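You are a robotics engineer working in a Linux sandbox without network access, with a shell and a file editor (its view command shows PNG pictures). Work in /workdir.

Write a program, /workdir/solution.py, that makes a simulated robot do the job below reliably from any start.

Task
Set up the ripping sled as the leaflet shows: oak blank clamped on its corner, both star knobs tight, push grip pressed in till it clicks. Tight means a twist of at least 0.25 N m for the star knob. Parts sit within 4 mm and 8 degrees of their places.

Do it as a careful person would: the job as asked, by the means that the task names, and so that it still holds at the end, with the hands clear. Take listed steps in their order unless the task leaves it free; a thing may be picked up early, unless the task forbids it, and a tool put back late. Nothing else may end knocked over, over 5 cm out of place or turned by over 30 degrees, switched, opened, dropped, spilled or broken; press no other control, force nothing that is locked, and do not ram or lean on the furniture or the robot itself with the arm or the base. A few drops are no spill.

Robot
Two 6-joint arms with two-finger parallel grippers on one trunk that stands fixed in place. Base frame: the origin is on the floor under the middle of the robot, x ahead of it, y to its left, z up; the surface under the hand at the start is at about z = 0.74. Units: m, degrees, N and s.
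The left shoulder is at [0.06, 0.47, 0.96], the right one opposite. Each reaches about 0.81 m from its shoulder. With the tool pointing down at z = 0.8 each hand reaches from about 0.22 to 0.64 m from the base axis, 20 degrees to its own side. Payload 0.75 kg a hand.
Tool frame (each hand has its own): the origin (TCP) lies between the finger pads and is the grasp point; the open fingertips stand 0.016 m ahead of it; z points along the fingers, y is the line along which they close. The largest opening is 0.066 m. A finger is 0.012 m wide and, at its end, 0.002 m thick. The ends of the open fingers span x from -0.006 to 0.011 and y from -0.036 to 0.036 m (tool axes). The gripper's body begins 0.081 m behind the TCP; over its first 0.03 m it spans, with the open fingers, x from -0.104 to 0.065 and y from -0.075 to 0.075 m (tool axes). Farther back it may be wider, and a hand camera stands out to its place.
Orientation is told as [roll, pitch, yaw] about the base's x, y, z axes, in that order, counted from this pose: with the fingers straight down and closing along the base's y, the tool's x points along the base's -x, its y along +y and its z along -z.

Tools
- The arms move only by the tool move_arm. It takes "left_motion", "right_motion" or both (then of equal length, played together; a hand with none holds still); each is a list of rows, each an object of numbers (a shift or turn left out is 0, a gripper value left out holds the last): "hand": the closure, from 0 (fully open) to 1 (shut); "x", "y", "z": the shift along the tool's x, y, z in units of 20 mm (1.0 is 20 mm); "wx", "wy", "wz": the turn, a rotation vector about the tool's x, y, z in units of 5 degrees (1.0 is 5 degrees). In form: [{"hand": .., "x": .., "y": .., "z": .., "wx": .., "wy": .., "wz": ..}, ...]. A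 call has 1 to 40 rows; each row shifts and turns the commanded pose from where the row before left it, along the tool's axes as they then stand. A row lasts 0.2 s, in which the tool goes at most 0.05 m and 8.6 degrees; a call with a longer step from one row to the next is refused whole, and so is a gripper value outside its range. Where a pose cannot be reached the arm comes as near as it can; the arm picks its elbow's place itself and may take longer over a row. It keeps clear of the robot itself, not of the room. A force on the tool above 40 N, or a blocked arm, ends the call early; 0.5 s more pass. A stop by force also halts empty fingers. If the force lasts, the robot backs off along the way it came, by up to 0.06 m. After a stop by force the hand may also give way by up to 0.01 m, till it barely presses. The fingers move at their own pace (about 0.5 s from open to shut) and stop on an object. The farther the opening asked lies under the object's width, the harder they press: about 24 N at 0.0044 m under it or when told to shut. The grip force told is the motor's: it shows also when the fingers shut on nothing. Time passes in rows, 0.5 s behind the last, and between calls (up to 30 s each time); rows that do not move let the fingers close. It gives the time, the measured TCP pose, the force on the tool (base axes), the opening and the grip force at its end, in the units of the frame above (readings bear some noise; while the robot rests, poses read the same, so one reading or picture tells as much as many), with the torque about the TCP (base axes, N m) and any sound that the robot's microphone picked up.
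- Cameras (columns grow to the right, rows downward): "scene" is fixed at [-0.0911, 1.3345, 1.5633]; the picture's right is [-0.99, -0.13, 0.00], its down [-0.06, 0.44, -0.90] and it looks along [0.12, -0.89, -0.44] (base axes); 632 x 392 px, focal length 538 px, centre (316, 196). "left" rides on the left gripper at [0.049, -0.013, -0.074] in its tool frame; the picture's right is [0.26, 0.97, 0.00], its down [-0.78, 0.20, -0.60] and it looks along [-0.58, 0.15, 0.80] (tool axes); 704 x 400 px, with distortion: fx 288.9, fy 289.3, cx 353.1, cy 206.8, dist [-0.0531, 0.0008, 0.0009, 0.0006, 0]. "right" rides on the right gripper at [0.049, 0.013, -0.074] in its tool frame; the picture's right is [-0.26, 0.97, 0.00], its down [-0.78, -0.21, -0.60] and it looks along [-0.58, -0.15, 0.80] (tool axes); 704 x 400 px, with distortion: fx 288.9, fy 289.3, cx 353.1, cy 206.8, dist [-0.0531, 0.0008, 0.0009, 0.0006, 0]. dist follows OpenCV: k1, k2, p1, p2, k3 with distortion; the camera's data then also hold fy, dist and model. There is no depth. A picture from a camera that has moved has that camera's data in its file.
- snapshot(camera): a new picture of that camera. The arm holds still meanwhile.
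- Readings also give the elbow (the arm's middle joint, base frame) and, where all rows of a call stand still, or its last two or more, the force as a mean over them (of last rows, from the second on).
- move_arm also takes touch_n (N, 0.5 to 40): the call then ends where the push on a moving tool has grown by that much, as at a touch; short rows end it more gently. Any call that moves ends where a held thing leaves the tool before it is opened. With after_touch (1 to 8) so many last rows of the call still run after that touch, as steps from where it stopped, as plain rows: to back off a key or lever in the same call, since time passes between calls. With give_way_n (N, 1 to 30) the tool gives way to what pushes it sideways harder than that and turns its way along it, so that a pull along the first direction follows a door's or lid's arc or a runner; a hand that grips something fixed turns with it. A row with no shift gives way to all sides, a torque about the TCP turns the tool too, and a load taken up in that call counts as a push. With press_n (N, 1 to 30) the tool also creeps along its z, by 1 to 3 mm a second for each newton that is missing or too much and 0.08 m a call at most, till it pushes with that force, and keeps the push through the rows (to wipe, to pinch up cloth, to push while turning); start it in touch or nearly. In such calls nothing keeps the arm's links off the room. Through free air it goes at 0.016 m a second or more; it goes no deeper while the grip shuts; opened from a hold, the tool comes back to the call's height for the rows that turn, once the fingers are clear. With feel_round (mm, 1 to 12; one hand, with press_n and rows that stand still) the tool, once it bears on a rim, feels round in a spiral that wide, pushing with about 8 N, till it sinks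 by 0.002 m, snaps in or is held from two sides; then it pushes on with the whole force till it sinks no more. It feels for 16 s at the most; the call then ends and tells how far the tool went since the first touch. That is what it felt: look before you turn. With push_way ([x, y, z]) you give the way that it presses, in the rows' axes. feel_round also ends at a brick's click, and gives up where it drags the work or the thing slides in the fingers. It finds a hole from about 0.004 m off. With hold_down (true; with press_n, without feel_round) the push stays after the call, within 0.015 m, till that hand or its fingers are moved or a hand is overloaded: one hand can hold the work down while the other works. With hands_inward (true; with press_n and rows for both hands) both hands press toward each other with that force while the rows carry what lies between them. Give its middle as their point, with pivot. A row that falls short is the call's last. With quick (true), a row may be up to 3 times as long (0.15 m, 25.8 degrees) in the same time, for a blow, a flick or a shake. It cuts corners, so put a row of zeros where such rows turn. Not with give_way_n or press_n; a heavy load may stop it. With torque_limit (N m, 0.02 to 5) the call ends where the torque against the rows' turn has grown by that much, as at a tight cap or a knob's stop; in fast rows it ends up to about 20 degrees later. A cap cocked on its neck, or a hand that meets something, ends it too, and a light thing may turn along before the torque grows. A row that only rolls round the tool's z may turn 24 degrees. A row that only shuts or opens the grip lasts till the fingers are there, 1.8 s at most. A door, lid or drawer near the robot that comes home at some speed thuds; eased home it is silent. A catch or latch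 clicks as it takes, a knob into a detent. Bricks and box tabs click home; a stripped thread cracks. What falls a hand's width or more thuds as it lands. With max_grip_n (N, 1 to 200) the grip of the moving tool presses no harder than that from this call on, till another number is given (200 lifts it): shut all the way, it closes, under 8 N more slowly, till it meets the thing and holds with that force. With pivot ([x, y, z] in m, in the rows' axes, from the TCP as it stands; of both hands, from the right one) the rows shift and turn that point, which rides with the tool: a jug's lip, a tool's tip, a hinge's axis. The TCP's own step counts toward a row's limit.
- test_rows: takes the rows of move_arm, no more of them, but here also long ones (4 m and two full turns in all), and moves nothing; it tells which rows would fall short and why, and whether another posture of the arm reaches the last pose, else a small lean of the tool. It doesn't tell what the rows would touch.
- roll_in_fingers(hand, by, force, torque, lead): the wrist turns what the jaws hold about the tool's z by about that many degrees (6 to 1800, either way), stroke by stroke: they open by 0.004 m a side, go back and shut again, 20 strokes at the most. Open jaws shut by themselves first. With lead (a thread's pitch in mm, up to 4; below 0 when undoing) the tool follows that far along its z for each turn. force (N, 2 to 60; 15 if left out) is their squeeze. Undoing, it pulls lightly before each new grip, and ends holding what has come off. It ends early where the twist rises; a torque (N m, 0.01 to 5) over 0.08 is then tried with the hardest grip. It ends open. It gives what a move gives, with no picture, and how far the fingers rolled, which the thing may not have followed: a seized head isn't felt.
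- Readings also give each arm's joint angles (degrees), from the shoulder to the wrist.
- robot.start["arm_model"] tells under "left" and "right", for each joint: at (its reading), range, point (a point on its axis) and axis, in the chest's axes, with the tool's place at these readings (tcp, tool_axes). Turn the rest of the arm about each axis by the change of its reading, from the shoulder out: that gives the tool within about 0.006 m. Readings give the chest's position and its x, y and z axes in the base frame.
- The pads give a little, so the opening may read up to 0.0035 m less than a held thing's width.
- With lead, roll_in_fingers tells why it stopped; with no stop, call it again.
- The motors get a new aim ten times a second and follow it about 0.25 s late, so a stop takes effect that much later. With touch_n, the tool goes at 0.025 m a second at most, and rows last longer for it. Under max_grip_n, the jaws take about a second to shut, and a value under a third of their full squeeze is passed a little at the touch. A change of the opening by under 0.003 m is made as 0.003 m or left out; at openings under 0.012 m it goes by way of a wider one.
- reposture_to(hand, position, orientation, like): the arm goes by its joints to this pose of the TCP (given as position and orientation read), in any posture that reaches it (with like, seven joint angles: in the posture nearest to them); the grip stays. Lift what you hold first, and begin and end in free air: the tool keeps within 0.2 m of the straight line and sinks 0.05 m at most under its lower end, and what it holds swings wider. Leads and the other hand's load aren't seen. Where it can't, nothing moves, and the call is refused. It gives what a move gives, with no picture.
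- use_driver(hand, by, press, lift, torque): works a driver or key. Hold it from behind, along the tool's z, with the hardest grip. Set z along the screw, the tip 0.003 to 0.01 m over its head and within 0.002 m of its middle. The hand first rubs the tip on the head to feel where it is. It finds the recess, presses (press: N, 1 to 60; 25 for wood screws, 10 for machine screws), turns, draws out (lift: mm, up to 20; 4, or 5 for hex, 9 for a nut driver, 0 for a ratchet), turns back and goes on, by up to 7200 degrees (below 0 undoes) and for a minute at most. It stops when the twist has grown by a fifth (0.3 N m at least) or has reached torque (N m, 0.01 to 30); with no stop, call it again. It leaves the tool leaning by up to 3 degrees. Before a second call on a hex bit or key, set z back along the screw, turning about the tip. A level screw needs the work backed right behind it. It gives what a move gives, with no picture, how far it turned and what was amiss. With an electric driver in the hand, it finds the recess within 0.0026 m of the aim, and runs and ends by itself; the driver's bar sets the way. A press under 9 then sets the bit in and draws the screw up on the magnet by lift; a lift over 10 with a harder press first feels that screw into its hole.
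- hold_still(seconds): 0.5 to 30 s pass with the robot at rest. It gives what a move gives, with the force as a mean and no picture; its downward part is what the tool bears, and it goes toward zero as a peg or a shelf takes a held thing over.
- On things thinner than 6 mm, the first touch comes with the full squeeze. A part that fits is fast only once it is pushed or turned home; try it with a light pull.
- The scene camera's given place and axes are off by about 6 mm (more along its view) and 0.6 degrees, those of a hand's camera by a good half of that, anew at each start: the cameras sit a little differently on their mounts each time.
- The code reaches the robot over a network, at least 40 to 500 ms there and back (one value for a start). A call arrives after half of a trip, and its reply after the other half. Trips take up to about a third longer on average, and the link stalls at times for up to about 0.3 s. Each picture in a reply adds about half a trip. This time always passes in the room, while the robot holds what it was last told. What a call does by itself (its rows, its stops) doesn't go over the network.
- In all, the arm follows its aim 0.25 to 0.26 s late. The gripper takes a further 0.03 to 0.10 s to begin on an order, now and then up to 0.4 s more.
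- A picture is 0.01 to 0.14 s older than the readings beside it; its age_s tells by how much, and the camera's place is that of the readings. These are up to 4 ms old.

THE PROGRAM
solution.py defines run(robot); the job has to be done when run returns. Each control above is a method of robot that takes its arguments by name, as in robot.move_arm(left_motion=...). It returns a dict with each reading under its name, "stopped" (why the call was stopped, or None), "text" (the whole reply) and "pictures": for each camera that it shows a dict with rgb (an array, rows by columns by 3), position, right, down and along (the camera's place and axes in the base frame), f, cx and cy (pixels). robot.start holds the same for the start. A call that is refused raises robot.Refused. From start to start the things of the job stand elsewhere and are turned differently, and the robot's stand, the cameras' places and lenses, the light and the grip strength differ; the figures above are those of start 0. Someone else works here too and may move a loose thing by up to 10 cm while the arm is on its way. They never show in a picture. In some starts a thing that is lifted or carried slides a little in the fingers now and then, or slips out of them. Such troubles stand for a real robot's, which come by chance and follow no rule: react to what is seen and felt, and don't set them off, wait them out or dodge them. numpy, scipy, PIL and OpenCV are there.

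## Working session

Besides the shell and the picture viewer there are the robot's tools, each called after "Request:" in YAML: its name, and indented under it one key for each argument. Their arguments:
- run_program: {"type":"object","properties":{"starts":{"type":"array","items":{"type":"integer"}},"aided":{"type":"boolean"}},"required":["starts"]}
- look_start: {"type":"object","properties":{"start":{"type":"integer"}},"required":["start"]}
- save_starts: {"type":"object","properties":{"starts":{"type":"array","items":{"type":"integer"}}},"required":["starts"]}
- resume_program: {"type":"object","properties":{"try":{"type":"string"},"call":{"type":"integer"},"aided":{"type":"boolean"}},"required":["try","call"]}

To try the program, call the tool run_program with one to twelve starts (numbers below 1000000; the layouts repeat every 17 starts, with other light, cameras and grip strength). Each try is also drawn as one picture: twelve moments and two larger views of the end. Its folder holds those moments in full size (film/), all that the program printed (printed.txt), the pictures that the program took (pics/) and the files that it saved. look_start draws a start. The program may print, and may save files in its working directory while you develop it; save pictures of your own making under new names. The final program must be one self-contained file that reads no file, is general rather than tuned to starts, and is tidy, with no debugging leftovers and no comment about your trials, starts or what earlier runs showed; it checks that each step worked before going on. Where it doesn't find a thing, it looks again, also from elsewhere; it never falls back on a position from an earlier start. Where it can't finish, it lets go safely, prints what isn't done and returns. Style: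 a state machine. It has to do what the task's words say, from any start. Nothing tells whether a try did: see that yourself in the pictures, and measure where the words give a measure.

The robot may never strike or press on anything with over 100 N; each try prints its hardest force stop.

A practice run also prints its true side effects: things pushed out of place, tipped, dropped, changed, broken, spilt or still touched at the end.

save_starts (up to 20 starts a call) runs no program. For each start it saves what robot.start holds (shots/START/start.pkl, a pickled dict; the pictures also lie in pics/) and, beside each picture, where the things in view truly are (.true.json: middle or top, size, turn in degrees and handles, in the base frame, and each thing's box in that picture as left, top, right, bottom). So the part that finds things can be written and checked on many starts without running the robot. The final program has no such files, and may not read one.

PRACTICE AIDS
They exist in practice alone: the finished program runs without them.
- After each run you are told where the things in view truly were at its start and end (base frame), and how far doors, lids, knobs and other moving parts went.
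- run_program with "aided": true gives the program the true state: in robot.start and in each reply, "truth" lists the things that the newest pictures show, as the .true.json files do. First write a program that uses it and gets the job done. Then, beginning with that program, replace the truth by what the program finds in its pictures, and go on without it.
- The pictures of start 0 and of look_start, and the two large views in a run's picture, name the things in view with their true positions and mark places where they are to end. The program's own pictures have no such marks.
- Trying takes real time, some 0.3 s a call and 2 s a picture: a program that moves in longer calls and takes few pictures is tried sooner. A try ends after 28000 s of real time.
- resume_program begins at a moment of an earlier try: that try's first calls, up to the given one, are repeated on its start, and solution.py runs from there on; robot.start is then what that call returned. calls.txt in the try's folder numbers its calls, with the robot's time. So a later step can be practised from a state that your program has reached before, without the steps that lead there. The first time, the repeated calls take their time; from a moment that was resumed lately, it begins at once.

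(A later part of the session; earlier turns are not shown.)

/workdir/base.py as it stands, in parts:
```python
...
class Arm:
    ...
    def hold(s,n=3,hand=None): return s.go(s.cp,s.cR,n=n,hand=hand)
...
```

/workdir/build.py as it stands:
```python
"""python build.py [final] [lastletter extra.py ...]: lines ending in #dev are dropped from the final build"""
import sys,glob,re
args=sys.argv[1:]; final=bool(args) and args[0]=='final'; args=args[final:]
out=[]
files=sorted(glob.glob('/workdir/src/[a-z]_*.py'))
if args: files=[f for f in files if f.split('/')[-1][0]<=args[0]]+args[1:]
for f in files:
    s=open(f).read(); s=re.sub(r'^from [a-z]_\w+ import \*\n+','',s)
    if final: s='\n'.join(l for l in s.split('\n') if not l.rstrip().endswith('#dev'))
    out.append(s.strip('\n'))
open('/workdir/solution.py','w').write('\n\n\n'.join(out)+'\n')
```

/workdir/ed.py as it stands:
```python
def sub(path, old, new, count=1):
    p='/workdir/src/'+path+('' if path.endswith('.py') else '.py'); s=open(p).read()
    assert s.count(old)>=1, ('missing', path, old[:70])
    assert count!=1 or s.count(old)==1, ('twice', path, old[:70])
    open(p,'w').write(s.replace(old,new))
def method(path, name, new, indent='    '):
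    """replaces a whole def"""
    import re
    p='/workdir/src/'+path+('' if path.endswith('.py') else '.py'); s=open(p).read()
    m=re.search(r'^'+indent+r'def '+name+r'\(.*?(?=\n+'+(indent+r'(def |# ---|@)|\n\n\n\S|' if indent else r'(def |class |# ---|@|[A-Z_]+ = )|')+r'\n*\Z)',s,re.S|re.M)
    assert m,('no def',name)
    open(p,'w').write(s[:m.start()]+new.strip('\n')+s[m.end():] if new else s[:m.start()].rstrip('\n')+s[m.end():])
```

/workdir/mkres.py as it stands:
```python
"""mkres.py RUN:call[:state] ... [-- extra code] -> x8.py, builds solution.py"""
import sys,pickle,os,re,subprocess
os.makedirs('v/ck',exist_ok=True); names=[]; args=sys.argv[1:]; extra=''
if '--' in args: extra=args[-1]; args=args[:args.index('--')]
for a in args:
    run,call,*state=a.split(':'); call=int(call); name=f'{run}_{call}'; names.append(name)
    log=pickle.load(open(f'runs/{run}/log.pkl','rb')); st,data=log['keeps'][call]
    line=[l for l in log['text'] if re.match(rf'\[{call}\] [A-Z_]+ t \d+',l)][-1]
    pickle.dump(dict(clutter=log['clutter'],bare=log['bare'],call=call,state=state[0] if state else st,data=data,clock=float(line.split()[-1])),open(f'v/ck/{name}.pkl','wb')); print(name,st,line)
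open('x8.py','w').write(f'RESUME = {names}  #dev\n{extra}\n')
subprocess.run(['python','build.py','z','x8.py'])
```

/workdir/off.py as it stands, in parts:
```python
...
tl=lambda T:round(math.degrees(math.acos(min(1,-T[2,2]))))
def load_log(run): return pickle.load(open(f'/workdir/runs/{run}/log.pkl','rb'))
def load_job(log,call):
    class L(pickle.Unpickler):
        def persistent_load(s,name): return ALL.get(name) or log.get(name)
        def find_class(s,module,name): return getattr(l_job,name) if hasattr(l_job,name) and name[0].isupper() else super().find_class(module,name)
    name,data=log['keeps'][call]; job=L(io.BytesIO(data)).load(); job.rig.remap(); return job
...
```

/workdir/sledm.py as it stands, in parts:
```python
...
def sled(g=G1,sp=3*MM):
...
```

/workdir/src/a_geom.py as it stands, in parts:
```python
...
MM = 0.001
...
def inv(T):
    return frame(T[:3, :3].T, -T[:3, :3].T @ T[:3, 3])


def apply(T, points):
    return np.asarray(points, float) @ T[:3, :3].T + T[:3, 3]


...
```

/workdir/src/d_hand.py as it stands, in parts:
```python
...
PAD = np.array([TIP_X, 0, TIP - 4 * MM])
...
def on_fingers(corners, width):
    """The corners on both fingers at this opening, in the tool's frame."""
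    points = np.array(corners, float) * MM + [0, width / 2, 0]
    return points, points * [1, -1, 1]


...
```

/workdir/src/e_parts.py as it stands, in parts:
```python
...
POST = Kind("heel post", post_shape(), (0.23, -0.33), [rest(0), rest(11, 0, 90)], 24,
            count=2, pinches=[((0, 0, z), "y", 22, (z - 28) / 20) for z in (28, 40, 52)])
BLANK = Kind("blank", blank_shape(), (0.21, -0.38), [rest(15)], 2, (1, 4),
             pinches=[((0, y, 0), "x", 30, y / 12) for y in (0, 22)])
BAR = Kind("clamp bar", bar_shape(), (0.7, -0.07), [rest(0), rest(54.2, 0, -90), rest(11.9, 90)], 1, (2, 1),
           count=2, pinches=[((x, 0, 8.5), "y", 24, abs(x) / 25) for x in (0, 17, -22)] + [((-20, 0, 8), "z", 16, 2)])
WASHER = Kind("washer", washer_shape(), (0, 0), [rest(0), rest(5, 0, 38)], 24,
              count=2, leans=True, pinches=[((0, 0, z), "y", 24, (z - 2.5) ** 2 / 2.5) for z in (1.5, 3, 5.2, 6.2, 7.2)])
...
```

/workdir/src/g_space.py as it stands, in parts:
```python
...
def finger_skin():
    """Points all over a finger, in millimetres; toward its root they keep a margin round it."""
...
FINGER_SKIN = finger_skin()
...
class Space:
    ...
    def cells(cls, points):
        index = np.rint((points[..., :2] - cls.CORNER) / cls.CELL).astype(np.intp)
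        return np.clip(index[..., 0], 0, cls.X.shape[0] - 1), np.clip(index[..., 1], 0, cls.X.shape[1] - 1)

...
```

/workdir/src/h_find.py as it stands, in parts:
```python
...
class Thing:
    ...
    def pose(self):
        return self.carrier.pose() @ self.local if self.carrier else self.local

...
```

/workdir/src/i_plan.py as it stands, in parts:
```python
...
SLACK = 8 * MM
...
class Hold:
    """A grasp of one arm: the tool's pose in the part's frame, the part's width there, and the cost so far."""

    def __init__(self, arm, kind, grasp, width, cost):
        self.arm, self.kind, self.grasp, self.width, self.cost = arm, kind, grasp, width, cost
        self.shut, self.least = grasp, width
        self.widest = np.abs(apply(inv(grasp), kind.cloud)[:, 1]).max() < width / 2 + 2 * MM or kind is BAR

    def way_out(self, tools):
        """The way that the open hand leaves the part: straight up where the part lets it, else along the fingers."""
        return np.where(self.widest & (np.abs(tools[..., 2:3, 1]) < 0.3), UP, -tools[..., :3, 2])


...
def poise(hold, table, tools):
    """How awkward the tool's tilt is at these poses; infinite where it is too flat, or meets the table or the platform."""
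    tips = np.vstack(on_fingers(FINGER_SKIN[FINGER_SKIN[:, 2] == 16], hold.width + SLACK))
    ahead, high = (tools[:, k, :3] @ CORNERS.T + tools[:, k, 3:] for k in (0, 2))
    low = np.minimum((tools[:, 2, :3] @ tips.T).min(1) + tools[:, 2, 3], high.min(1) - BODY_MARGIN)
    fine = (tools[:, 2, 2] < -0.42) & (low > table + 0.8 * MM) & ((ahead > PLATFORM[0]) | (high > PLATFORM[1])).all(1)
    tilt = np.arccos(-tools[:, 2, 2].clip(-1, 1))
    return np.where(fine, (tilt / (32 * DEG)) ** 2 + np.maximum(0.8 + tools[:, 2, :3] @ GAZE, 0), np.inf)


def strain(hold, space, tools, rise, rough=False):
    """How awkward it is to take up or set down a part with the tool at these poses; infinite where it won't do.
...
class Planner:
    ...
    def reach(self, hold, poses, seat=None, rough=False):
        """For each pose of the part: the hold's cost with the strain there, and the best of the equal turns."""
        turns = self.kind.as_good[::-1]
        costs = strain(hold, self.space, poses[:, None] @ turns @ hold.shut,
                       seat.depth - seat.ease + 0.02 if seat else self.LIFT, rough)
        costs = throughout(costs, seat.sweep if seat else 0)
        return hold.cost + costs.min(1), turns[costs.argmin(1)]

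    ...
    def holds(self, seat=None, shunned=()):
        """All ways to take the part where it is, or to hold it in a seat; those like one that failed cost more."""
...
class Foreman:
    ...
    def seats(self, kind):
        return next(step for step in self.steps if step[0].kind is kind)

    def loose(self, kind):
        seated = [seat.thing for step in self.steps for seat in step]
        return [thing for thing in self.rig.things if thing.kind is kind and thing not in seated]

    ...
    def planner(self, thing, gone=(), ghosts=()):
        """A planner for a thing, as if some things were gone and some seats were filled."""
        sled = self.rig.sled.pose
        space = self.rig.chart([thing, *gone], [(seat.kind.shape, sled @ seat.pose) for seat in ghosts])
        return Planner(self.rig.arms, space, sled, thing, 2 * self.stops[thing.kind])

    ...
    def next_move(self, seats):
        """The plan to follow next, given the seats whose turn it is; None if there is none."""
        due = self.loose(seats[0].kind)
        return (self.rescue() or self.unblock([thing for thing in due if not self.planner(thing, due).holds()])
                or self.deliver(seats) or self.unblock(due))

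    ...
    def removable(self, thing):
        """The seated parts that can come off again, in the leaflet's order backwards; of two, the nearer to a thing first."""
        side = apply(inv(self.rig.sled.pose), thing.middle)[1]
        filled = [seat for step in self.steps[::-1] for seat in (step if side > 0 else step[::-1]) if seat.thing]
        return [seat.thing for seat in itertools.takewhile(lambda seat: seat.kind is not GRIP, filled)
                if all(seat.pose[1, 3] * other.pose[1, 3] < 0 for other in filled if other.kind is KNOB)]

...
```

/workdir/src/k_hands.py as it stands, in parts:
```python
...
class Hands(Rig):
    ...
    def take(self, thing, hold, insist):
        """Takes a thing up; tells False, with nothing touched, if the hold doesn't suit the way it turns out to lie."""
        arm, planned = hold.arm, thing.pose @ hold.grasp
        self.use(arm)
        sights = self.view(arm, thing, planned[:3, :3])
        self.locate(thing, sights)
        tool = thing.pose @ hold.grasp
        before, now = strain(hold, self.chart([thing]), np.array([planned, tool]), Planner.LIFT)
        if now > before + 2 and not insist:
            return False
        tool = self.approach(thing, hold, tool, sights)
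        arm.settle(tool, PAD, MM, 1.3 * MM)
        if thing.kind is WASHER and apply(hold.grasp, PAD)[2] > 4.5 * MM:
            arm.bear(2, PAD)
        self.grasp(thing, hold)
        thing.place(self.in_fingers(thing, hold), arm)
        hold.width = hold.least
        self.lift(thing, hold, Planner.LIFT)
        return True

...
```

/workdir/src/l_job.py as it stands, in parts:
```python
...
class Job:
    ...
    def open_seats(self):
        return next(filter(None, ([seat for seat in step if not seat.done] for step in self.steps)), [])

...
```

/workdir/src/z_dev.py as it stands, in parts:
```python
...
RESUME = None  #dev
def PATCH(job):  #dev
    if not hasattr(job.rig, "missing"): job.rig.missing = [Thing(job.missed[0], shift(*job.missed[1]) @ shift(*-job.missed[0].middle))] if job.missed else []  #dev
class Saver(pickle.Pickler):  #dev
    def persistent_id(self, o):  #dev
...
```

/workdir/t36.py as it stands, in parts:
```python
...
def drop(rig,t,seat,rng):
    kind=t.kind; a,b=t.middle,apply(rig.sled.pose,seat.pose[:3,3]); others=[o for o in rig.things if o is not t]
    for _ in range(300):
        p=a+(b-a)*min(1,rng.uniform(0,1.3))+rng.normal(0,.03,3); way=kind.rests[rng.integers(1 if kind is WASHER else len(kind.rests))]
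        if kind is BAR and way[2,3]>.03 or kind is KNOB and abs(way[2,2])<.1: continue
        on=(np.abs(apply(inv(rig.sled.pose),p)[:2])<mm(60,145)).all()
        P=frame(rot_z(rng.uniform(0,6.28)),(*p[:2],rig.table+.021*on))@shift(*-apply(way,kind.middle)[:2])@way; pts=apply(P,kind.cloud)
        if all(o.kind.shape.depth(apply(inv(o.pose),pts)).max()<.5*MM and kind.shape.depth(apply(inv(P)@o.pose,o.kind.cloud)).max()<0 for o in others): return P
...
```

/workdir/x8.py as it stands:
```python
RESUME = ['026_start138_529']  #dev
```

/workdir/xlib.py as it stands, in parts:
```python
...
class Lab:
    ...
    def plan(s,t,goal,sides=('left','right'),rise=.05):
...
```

View /workdir/runs/027_start138/film.png

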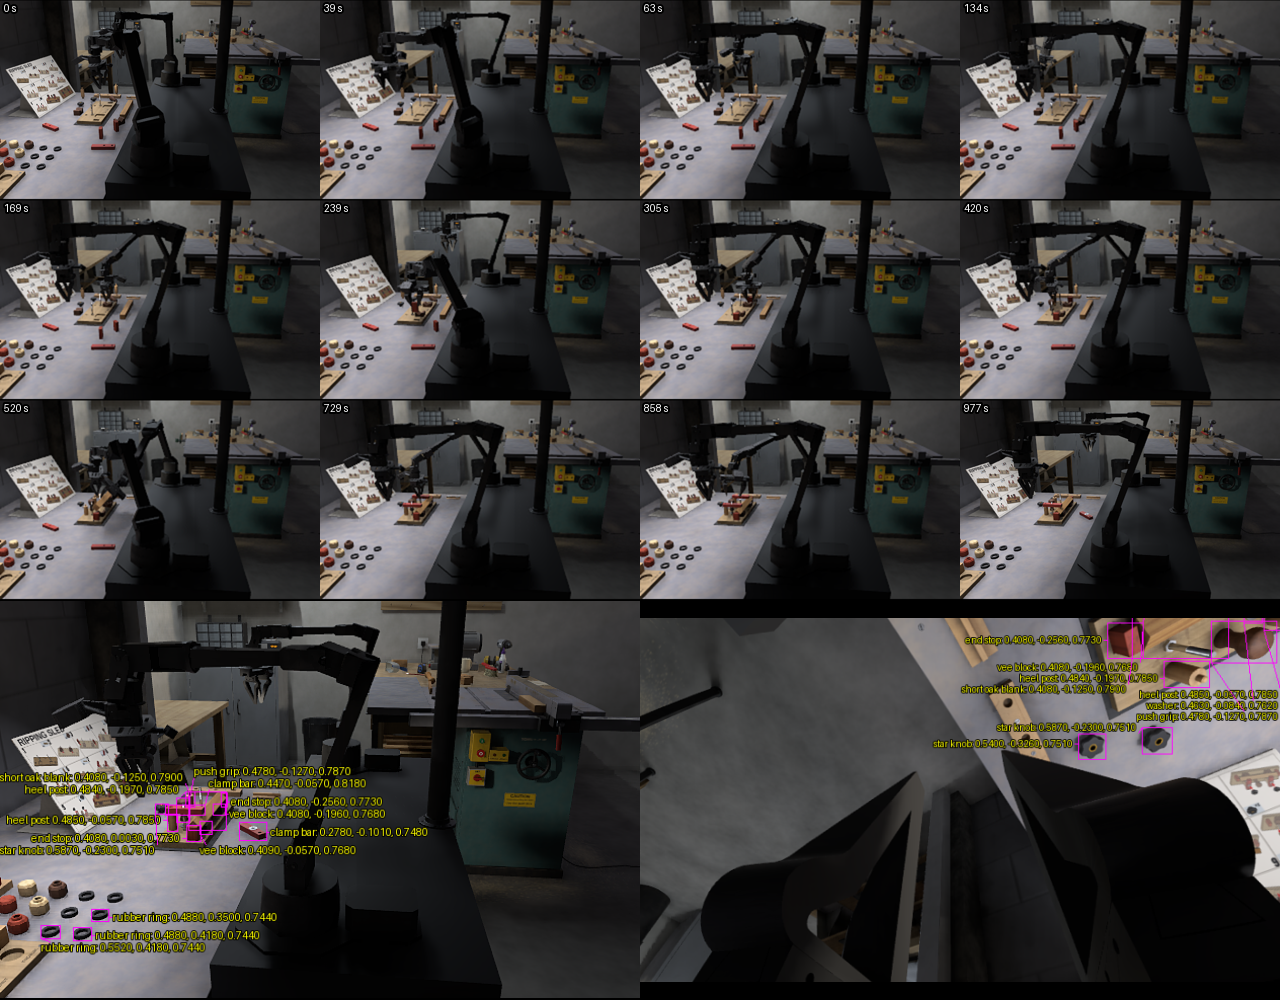

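```bash
cd /workdir && cat src/e_parts.py | sed -n 1,180p; cat src/g_space.py
```

```text
from d_hand import *


# ---------------------------------------------------------------- the kit, in millimetres

def mm(*values):
    return np.array(values, float) * MM


def box_shape(size_x, size_y, height, x=0.0, cavities=(), spacing=1.5):
    shape = Shape(spacing * MM)
    outline = rectangle(*mm(size_x, size_y, x))
    shape.cage(outline, 0, height * MM)
    shape.solid(prism_planes(outline, 0, height * MM), cavities)
    return shape


def sled_shape():
    """The origin is the middle of the plate's top; the holes for posts and grip are on its +x side."""
    shape, cavities = Shape(3 * MM), []
    plate = rectangle(*mm(129, 300))
    shape.loop(plate, 0)
    shape.circle(*mm(6.05, 0, 38, 0))
    for side in (-1, 1):
        for size_x, size_y, y, depth in ((49.3, 37.3, 70, 8), (31.2, 17.2, 129, 14)):
            pocket = rectangle(*mm(size_x, size_y, -32, side * y))
            shape.loop(pocket, 0)
            shape.loop(pocket, -depth * MM)
            cavities.append(prism_planes(pocket, -depth * MM, 0.01))
        stud = mm(10, side * 70)
        shape.circle(*mm(6.25, 0, 44, side * 70))
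        shape.lathe([mm(3.95, 40), mm(3.95, 74)], *stud)
        shape.circle(*mm(3.1, 76), *stud)
        shape.solid(prism_planes(polygon(3.95 * MM, *stud), 0, 75.5 * MM))
    shape.solid(prism_planes(plate, -18 * MM, 0), cavities)
    return shape


def vee_shape():
    shape = Shape(1.5 * MM)
    profile = mm((-24, 0), (24, 0), (24, 29.8), (14, 29.8), (0, 15.8), (-14, 29.8), (-24, 29.8))
    for (x, z), (x0, z0) in zip(profile, np.roll(profile, 1, 0)):
        shape.line((x, -18 * MM, z), (x, 18 * MM, z))
        for y in mm(-18, 18):
            shape.line((x, y, z), (x0, y, z0))
    groove = np.array([[1, 0, -1, -15.8 * MM], [-1, 0, -1, -15.8 * MM]]) / math.sqrt(2)
    shape.solid(prism_planes(rectangle(*mm(48, 36)), 0, 29.8 * MM), [groove])
    return shape


def post_shape():
    shape = Shape(1.2 * MM)
    shape.rod(*mm(5.7, 0, 13))
    shape.rod(*mm(11, 13, 62))
    shape.lathe(mm((3.95, 62), (3.95, 73)))
    shape.circle(*mm(3.95, 62))
    shape.circle(*mm(2.55, 74.8))
    shape.solid(prism_planes(polygon(3.95 * MM), *mm(62, 74)))
    return shape


def grip_shape():
    shape = Shape(1.2 * MM)
    profile = mm((12.2, 12.8), (11.4, 19), (9.4, 24), (9.3, 37), (10.8, 44), (14.3, 50), (16.6, 55), (17.4, 60),
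                 (17.2, 65), (16.4, 69), (14.5, 72), (9.6, 75.3), (4, 77.3))
    shape.rod(*mm(5.95, 0, 12.8))
    shape.circle(*profile[0])
    shape.lathe(profile)
    for radius, z0, z1 in ((11.6, 12.8, 18), (9, 18, 74), (13.8, 50, 71.5), (16.2, 55, 68.5)):
        shape.solid(prism_planes(polygon(radius * MM), *mm(z0, z1)))
    return shape


def bar_shape():
    """The origin lies under the stud's hole; the hole for the heel post's pin is on its +x side."""
    shape = box_shape(100.3, 23.8, 15.9, -4)
    for x in (0, 34):
        shape.circle(*mm(4.95, 15.9, x))
    return shape


def washer_shape():
    shape = Shape(1.0 * MM)
    shape.circle(*mm(12.1, 2))
    shape.circle(*mm(4.5, 2))
    shape.solid(prism_planes(polygon(11.8 * MM), 0, 1.8 * MM))
    return shape


def knob_shape():
    """A lobe points along x."""
    shape = Shape(1.2 * MM)
    angle = np.arange(96) * 2 * math.pi / 96
    for mean, z in ((16.75, 23), (18.3, 12.8)):
        radius = mean + 1.57 * np.cos(6 * angle)
        rim = np.c_[radius * np.cos(angle), radius * np.sin(angle), np.full(96, z)] * MM
        shape.add(rim, unit(np.roll(rim, -1, 0) - np.roll(rim, 1, 0)))
    shape.circle(*mm(6.4, 23))
    shape.circle(*mm(4.4, 23))
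    shape.circle(*mm(5.1, 0))
    shape.rod(*mm(9.05, 0, 7.3))
    shape.solid(prism_planes(polygon(9 * MM), *mm(7.3, 13.3)))
    shape.solid(prism_planes(polygon(19.4 * MM, sides=6), *mm(13.3, 22.8)))
    return shape


def blank_shape():
    """The origin is the blank's middle; it is long along y."""
    shape = Shape(2.5 * MM)
    outline = rectangle(*mm(29.2, 238.3))
    shape.cage(outline, *mm(-14.6, 14.6))
    shape.solid(prism_planes(outline, *mm(-14.6, 14.6)))
    return shape


def rack_shape():
    shape = box_shape(176, 36, 18, spacing=2.5)
    for x in (-65, 65):
        shape.circle(*mm(6.5, 18, x))
    return shape


def rail_shape():
    """The holder of the washers: a flat foot with a ridge along it."""
    shape = box_shape(90, 40, 4, spacing=2)
    ridge = rectangle(*mm(90, 8))
    shape.loop(ridge, 12 * MM)
    shape.solid(prism_planes(ridge, 0, 12 * MM))
    return shape


def rest(height, about_x=0, about_y=0):
    return frame(rot_y(about_y * DEG) @ rot_x(about_x * DEG), (0, 0, height * MM))


class Kind:
    """One kind of thing.

    tint: its log red and log blue against green, beside the table's; rests: the ways it can lie, the usual one
    first; turns: how many turns about its z leave it the same; flips: the same for turns about its x or y;
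    pinches: where the fingers may take it: the point between the pads, their axis, the width there, a demerit;
    leans: it may well lie askew; rim: the fingers can take it all round, though it doesn't look the same.
    """

    def __init__(self, name, shape, tint, rests, turns, flips=(1, 1), pinches=(), count=1, leans=False, rim=False):
        self.name, self.shape, self.tint, self.rests, self.turns = name, shape, tint, rests, turns
        self.pinches, self.count, self.leans, self.round = pinches, count, leans, turns > 12
        self.cloud = shape.cloud()
        self.middle = np.round((self.cloud.min(0) + self.cloud.max(0)) / 2, 5)
        self.radius = float(np.linalg.norm(self.cloud - self.middle, axis=1).max())
        self.alike = np.array([shift(*self.middle) @ frame(rot_z(a) @ rot_y(b) @ rot_x(c)) @ shift(*-self.middle)
                               for a in circle(turns) for b in circle(flips[1]) for c in circle(flips[0])])
        self.as_good = np.array([frame(rot_z(a)) for a in circle(24)]) if rim else self.alike

    def lying(self, pose):
        """The number of the rest that this pose comes nearest to."""
        return int(np.argmax([((way @ self.alike)[:, 2, :3] @ pose[2, :3]).max() for way in self.rests]))


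SLED = Kind("sled", sled_shape(), (0.12, -0.27), [rest(21)], 1)
RACK = Kind("rack", rack_shape(), (0.16, -0.26), [rest(0)], 2)
RAIL = Kind("washer rail", rail_shape(), (0.17, -0.28), [rest(0)], 2)
VEE = Kind("vee block", vee_shape(), (0.28, -0.21), [rest(0), rest(24, 0, 90), rest(18, 90), rest(29.8, 180)], 2,
           count=2, pinches=[((0, 0, 15), "y", 36, 0), ((15, 0, 19), "y", 36, 2), ((0, 0, 17), "x", 48, 0.3)])
STOP = Kind("end stop", box_shape(29.4, 15.4, 51.7), (0.74, -0.23), [rest(0), rest(7.7, 90), rest(14.7, 0, 90)], 2, (2, 1),
            count=2, pinches=[((0, 0, z), axis, width, (z - 26) / 20)
                              for z in (26, 35, 44) for axis, width in (("y", 16), ("x", 30))])
GRIP = Kind("push grip", grip_shape(), (0.28, -0.2), [rest(10.1, 0, 83)], 24,
            leans=True, pinches=[((0, 0, 21), "y", 21.6, 0), ((0, 0, 29), "y", 18.8, 0), ((0, 0, 61), "y", 34.8, 1)])
POST = Kind("heel post", post_shape(), (0.23, -0.33), [rest(0), rest(11, 0, 90)], 24,
            count=2, pinches=[((0, 0, z), "y", 22, (z - 28) / 20) for z in (28, 40, 52)])
BLANK = Kind("blank", blank_shape(), (0.21, -0.38), [rest(15)], 2, (1, 4),
             pinches=[((0, y, 0), "x", 30, y / 12) for y in (0, 22)])
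BAR = Kind("clamp bar", bar_shape(), (0.7, -0.07), [rest(0), rest(54.2, 0, -90), rest(11.9, 90)], 1, (2, 1),
           count=2, pinches=[((x, 0, 8.5), "y", 24, abs(x) / 25) for x in (0, 17, -22)] + [((-20, 0, 8), "z", 16, 2)])
WASHER = Kind("washer", washer_shape(), (0, 0), [rest(0), rest(5, 0, 38)], 24,
              count=2, leans=True, pinches=[((0, 0, z), "y", 24, (z - 2.5) ** 2 / 2.5) for z in (1.5, 3, 5.2, 6.2, 7.2)])
KNOB = Kind("star knob", knob_shape(), (0, 0), [rest(0), rest(8.4, 0, 60), rest(19, 0, 90), rest(23, 180)], 6,
            count=2, rim=True, pinches=[((0, 0, 18), "y", 38.5, 0), ((0, 0, 15.5), "y", 38.5, 3), ((0, 0, 3), "y", 18, 1)])
KINDS = [RACK, RAIL, BLANK, BAR, VEE, STOP, POST, GRIP, KNOB, WASHER]
from f_arm import *


# ---------------------------------------------------------------- free space

GRIPPER_BOXES = [((-25, 25), (-75, 75), (-108, -81)), ((25, 66), (-30, 30), (-100, -68)),
                 ((-106, -25), (-24, 24), (-150, -98)), ((-30, 30), (-32, 32), (-215, -108))]
# A finger's sections: z, then its span in x and its span out from the pad.
FINGER_SECTIONS = np.array([(16, -1.3, 8.4, 0, 2.3), (-34, -19.5, 19, 5, 24), (-50, -25, 28, 6.5, 28), (-81, -25, 22, 8, 32)])


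def skin(spans, spacing):
    """Points on the faces of a box."""
    axes = [np.linspace(a, b, max(2, round((b - a) / spacing) + 1)) for a, b in spans]
    grid = np.stack(np.meshgrid(*axes), -1).reshape(-1, 3)
    return grid[np.isclose(grid[:, :, None], np.array(spans)[None]).any((1, 2))]


def finger_skin():
    """Points all over a finger, in millimetres; toward its root they keep a margin round it."""
    rings = []
    for z in np.r_[16, 12, 8:-76:-6]:
        x0, x1, y0, y1 = (np.interp(-z, -FINGER_SECTIONS[:, 0], column) for column in FINGER_SECTIONS[:, 1:].T)
        margin = np.interp(-z, (-12, 30), (0, 2.5))
        ring = skin(((x0 - margin, x1 + margin), (y0, y1 + margin), (z - 100, z + 100)), 5.5)
        rings.append(ring[ring[:, 2] == np.unique(ring[:, 2])[1]] * [1, 1, 0] + [0, 0, z])
    return np.vstack(rings)


def gripper_shape():
    """The gripper and its nearly shut fingers, with room to spare."""
    shape = Shape(20 * MM)
    for x, y, z in np.array(GRIPPER_BOXES + [((-25, 28), (-40, 40), (-81, -20)), ((-5, 10), (-18, 18), (-20, 6))]) * MM:
        outline = rectangle(np.ptp(x) + 0.02, np.ptp(y) + 0.02, x.mean(), y.mean())
        shape.cage(outline, z[0] - 0.01, z[1] + 0.01)
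        shape.solid(prism_planes(outline, z[0] - 0.01, z[1] + 0.01))
    return shape


GRIPPER = gripper_shape()
BODY_SKIN = np.vstack([skin(spans, 13) for spans in GRIPPER_BOXES]) * MM
BODY_MARGIN = 5 * MM
FINGER_SKIN = finger_skin()
# The front edge of the platform that the arms stand on, with room to spare: its x and z.
PLATFORM = (0.178, 0.85)


def solid_span(planes, x, y):
    """How low and how high a convex solid reaches over these spots; beside it, infinity and minus infinity."""
    room = planes[:, 3] - x[..., None] * planes[:, 0] - y[..., None] * planes[:, 1]
    slope = np.where(np.abs(planes[:, 2]) < 1e-6, 1e-6, planes[:, 2])
    top = np.where(slope > 0, room / slope, np.inf).min(-1)
    bottom = np.where(slope < 0, room / slope, -np.inf).max(-1)
    return np.where(top > bottom, bottom, np.inf), np.where(top > bottom, top, -np.inf)


class Space:
    """How far any point is from the table and from what stands on it."""

    CELL = 2.5 * MM
    LAYER = 3 * MM
    CORNER = np.array([0.0, -0.8])
    X, Y = np.meshgrid(np.arange(400) * CELL + CORNER[0], np.arange(640) * CELL + CORNER[1], indexing="ij")
    FAR = 0.04

    def __init__(self, table, clutter, bare, bodies, hollow=False):
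        self.table = table
        self.heights = np.maximum(clutter, np.float32((self.X < PLATFORM[0]) * (PLATFORM[1] - table)))
        for shape, pose in bodies:
            self.stamp(self.heights, shape, shift(z=-table) @ pose, hollow)
        self.open = cv2.distanceTransform(np.uint8(bare & (self.heights < MM)), cv2.DIST_L2, 3) * self.CELL
        self.levels = np.r_[np.arange(40) * self.LAYER, 0.12 + np.arange(16) * 4 * self.LAYER]
        self.distance = np.empty((len(self.levels),) + self.X.shape, np.float16)
        below = np.zeros(self.X.shape, np.float32)
        for k, level in enumerate(self.levels):
            beside = cv2.distanceTransform((self.heights < level).astype(np.uint8), cv2.DIST_L2, 3) * self.CELL
            rise = level - self.levels[max(k - 1, 0)]
            below = np.minimum(np.minimum(np.maximum(beside - self.CELL / 2, 0), below + rise), self.FAR)
            self.distance[k] = below

    @classmethod
    def cells(cls, points):
        index = np.rint((points[..., :2] - cls.CORNER) / cls.CELL).astype(np.intp)
        return np.clip(index[..., 0], 0, cls.X.shape[0] - 1), np.clip(index[..., 1], 0, cls.X.shape[1] - 1)

    @classmethod
    def stamp(cls, heights, shape, pose, hollow=False):
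        rows, cols = cls.cells(apply(pose, shape.cloud()))
        area = np.s_[max(rows.min() - 8, 0):rows.max() + 9, max(cols.min() - 8, 0):cols.max() + 9]
        for planes, cavities in shape.solids:
            placed = moved_planes(planes, pose)
            placed[:, 3] += 0.6 * MM * (1 - np.abs(placed[:, 2]))
            tops = solid_span(placed, cls.X[area], cls.Y[area])[1]
            for cavity in cavities if hollow else ():
                low, high = solid_span(moved_planes(cavity, pose), cls.X[area], cls.Y[area])
                tops = np.where(high > tops, np.minimum(low, tops), tops)
            heights[area] = np.maximum(heights[area], tops)

    def clear(self, poses, points):
        """For each pose, the least distance of these points of it from anything; below zero within something."""
        where = np.float32(points) @ np.float32(poses[..., :3, :3]).swapaxes(-1, -2) + np.float32(poses[..., None, :3, 3])
        rows, cols = self.cells(where)
        z = where[..., 2] - self.table
        layer = np.clip(np.searchsorted(self.levels, z) - 1, 0, len(self.levels) - 1)
        over = z - self.heights[rows, cols]
        return np.minimum(self.distance[layer, rows, cols] + self.LAYER / 2, over).min(-1)

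    def room(self, poses, points):
        """For each pose, how much bare table there is all round under these points of it."""
        return self.open[self.cells(points @ poses[:, :3, :3].swapaxes(1, 2) + poses[:, None, :3, 3])].min(1)

    def gripper(self, poses, width):
        """The fingers' clearance, or what the body's counts for, whose place is less sure."""
        fingers = self.clear(poses, np.vstack(on_fingers(FINGER_SKIN, width)))
        return np.minimum(fingers, 0.6 * (self.clear(poses, BODY_SKIN) - BODY_MARGIN))
```

```bash
cd /workdir && grep -n "PAD =" src/*.py && grep -n "def on_fingers" -A6 src/d_hand.py && cat > e4.py <<'EOF'
from ed import *
sub('g_space','''    def room(self, poses, points):
''','''    def drop(self, poses, points):
        """For each pose, how far these points of it can sink till one of them bears on something."""
        where = points @ poses[..., :3, :3].swapaxes(-1, -2) + poses[..., None, :3, 3]
        return (where[..., 2] - self.table - self.heights[self.cells(where)]).min(-1)

    def room(self, poses, points):
''')
sub('g_space','''FINGER_SKIN = finger_skin()
''','''FINGER_SKIN = finger_skin()
FINGER_TIP = FINGER_SKIN[FINGER_SKIN[:, 2] == 16]
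''')
sub('i_plan','FINGER_SKIN[FINGER_SKIN[:, 2] == 16]','FINGER_TIP')
sub('i_plan','''    """A grasp of one arm: the tool's pose in the part's frame, the part's width there, and the cost so far."""
''','''    """A grasp of one arm: the tool's pose in the part's frame, the part's width there, and the cost so far.

    shallow: the fingertips are set on what the part lies on before they shut.
    """
''')
sub('i_plan','''        self.shut, self.least = grasp, width
''','''        self.shut, self.least, self.shallow = grasp, width, kind is WASHER and apply(grasp, PAD)[2] > 4.5 * MM
''')
sub('i_plan','''        costs = strain(hold, self.space, poses[:, None] @ turns @ hold.shut,
                       seat.depth - seat.ease + 0.02 if seat else self.LIFT, rough)
''','''        tools = poses[:, None] @ turns @ hold.shut
        costs = strain(hold, self.space, tools, seat.depth - seat.ease + 0.02 if seat else self.LIFT, rough)
        if hold.shallow and not seat and self.thing.carrier not in self.arms:
            costs[self.space.drop(tools, np.vstack(on_fingers(FINGER_TIP, hold.width + 3 * SLACK))) > 5 * MM] = np.inf
''')
sub('k_hands','if thing.kind is WASHER and apply(hold.grasp, PAD)[2] > 4.5 * MM:','if hold.shallow:')
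sub('z_dev','def PATCH(job):  #dev\n','def PATCH(job):  #dev\n    if job.plan.hold: job.plan.hold.__dict__.setdefault("shallow", False)  #dev\n')
EOF
./py e4.py && cat > t46.py <<'EOF'
from off import *
log=load_log('026_start138'); job=load_job(log,529); F=job.foreman
w=[s.thing for s in F.seats(WASHER) if s.thing][0]
for h in F.planner(w).holds()[:8]:
    T=w.pose@h.grasp; print(h.arm.side,round(float(h.cost),1),tl(T),h.shallow,'closing',(inv(job.rig.sled.pose)@T)[:3,1].round(2),apply(h.grasp,PAD)/MM)
st=F.loose(WASHER)[0]
g=lambda k,s:[x.thing for x in F.seats(k) if x.thing and (s is None or x.pose[1,3]*s>0)]
for nm,gone in (('bar',g(BAR,1)),('bar+post',g(BAR,1)+g(POST,1)),('bars+blank',g(BAR,None)+g(WASHER,None)+g(BLANK,None)),('all',F.removable(st))):
    print(nm,[(h.arm.side,round(float(h.cost),1),tl(st.pose@h.grasp)) for h in F.planner(st,gone).holds()[:4]])
EOF
./py t46.py
```

```text
src/d_hand.py:9:PAD = np.array([TIP_X, 0, TIP - 4 * MM])
19:def on_fingers(corners, width):
20-    """The corners on both fingers at this opening, in the tool's frame."""
21-    points = np.array(corners, float) * MM + [0, width / 2, 0]
22-    return points, points * [1, -1, 1]
23-
24-
25-def finger_shape(width):
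right 0.5 0 False closing [-0. -1.  0.] [0. 0. 3.]
right 0.5 6 False closing [ 0.  1. -0.] [ 0. -0.  3.]
right 0.5 6 False closing [-0. -1.  0.] [ 0. -0.  3.]
right 0.6 12 False closing [ 0.  1. -0.] [0. 0. 3.]
right 0.7 12 False closing [ 0.  1. -0.] [ 0. -0.  3.]
right 0.8 0 False closing [-0. -1.  0.] [0.  0.  1.5]
right 0.8 18 False closing [ 0.  1. -0.] [0. 0. 3.]
right 0.8 6 False closing [ 0.  1. -0.] [ 0.  -0.   1.5]
bar []
bar+post [('right', 6.1, 1), ('right', 6.5, 5), ('right', 8.6, 5)]
bars+blank []
all [('right', 6.1, 1), ('right', 6.5, 5), ('right', 6.7, 7), ('right', 8.6, 5)]
```

```bash
cd /workdir && cat >> t46.py <<'EOF'
print([(round(float(h.cost),1),tl(w.pose@h.grasp),(inv(job.rig.sled.pose)@w.pose@h.grasp)[:3,1].round(2),(apply(h.grasp,PAD)/MM)[2].round(1)) for h in F.planner(w).holds() if h.shallow][:8])
p=F.next_move(job.open_seats()); print(p.thing.kind.name,p.cost,(inv(job.rig.sled.pose)@w.pose@p.hold.grasp)[:3,1].round(2),apply(p.hold.grasp,PAD)/MM)
EOF
./py t46.py | tail -2
```

```text
[(6.1, 0, array([0.9, 0.5, 0. ]), np.float64(5.2)), (6.6, 6, array([-0.9, -0.5, -0. ]), np.float64(5.2)), (6.7, 6, array([0.9, 0.5, 0. ]), np.float64(5.2)), (8.1, 6, array([-0.9, -0.5, -0. ]), np.float64(6.2)), (8.1, 6, array([0.9, 0.5, 0. ]), np.float64(6.2)), (8.7, 12, array([0.9, 0.5, 0. ]), np.float64(6.2)), (8.7, 12, array([-0.9, -0.5, -0. ]), np.float64(6.2)), (9.3, 18, array([0.9, 0.5, 0. ]), np.float64(6.2))]
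washer 21.853316690487098 [0.9 0.5 0. ] [0.  0.  5.2]
```

```bash
cd /workdir && ./py mkres.py 026_start138:529
```

```text
026_start138_529 recover [529] RECOVER t 826
```

Request:
resume_program:
  try: "026_start138"
  call: 529

```text
start 138: the program ran to its end; ended at 2117 s after 672 calls; force stops 0; side effects: none; picture: runs/028_start138/film.png
truly, at the start (base frame, m): vee block middle [0.552, -0.109, 0.755], turned -2.0 degrees; end stop middle [0.286, 0.077, 0.766], turned -140.0 degrees; heel post middle [0.43, -0.476, 0.777], turned 90.0 degrees; clamp bar middle [0.618, 0.087, 0.748], turned -117.0 degrees; washer middle [0.272, -0.41, 0.753], turned -90.0 degrees; vee block middle [0.291, -0.006, 0.755], turned 143.0 degrees; end stop middle [0.336, 0.156, 0.766], turned 13.0 degrees; heel post middle [0.626, -0.368, 0.777], turned 177.0 degrees; clamp bar middle [0.296, 0.252, 0.748], turned 97.0 degrees; washer middle [0.328, -0.41, 0.753], turned -90.0 degrees; short oak blank middle [0.29, -0.179, 0.755], turned -89.0 degrees; star knob middle [0.54, -0.326, 0.751], turned -52.0 degrees; star knob middle [0.587, -0.23, 0.751], turned 0.0 degrees; push grip middle [0.409, -0.33, 0.755], turned -173.0 degrees; ripping sled middle [0.442, -0.125, 0.79], turned -90.0 degrees; rubber ring middle [0.488, 0.282, 0.744], turned -90.0 degrees
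truly, at the end (base frame, m): vee block middle [0.405, -0.06, 0.768], turned 90.0 degrees; end stop middle [0.405, -0.258, 0.773], turned 90.0 degrees; heel post middle [0.481, -0.06, 0.785], turned -180.0 degrees; clamp bar middle [0.442, -0.2, 0.818], turned -89.0 degrees; washer middle [0.447, -0.06, 0.827], turned -64.0 degrees; vee block middle [0.405, -0.2, 0.768], turned -90.0 degrees; end stop middle [0.405, -0.001, 0.773], turned 90.0 degrees; heel post middle [0.481, -0.2, 0.785], turned -63.0 degrees; clamp bar middle [0.442, -0.061, 0.818], turned -89.0 degrees; washer middle [0.447, -0.2, 0.827], turned 113.0 degrees; short oak blank middle [0.405, -0.129, 0.79], turned 90.0 degrees; star knob middle [0.447, -0.2, 0.84], turned -156.0 degrees; star knob middle [0.447, -0.06, 0.84], turned -100.0 degrees; push grip middle [0.475, -0.13, 0.787], turned -177.0 degrees; rubber ring middle [0.488, 0.418, 0.744], turned -90.0 degrees; rubber ring middle [0.488, 0.35, 0.744], turned -90.0 degrees
The sled is set up.
[999]    TWIST 0.50 after 18.49 in all 2223.05
[1177]    TWIST 0.53 after 15.71 in all 2221.82
[1197]    TWIST 0.52 after 21.69 in all 2244.73
[1201] END cpu 326 t 2117
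```

```bash
cd /workdir && python build.py && grep -c RESUME solution.py && tail -5 solution.py | cut -c1-100
```

```text
4
        say("CRASH", traceback.format_exc())  #dev
    finally:  #dev
        say("END cpu", round(time.process_time() - t0), "t", round(LOG.get("clock", 0)))  #dev
        del LOG["robot"], LOG["reply"]; pickle.dump(LOG, open("log.pkl", "wb")); open("log.txt", "w"
        print("\n".join(line[:150] for line in LOG["text"] if any(w in line for w in ("TROUBLE", "EN
```

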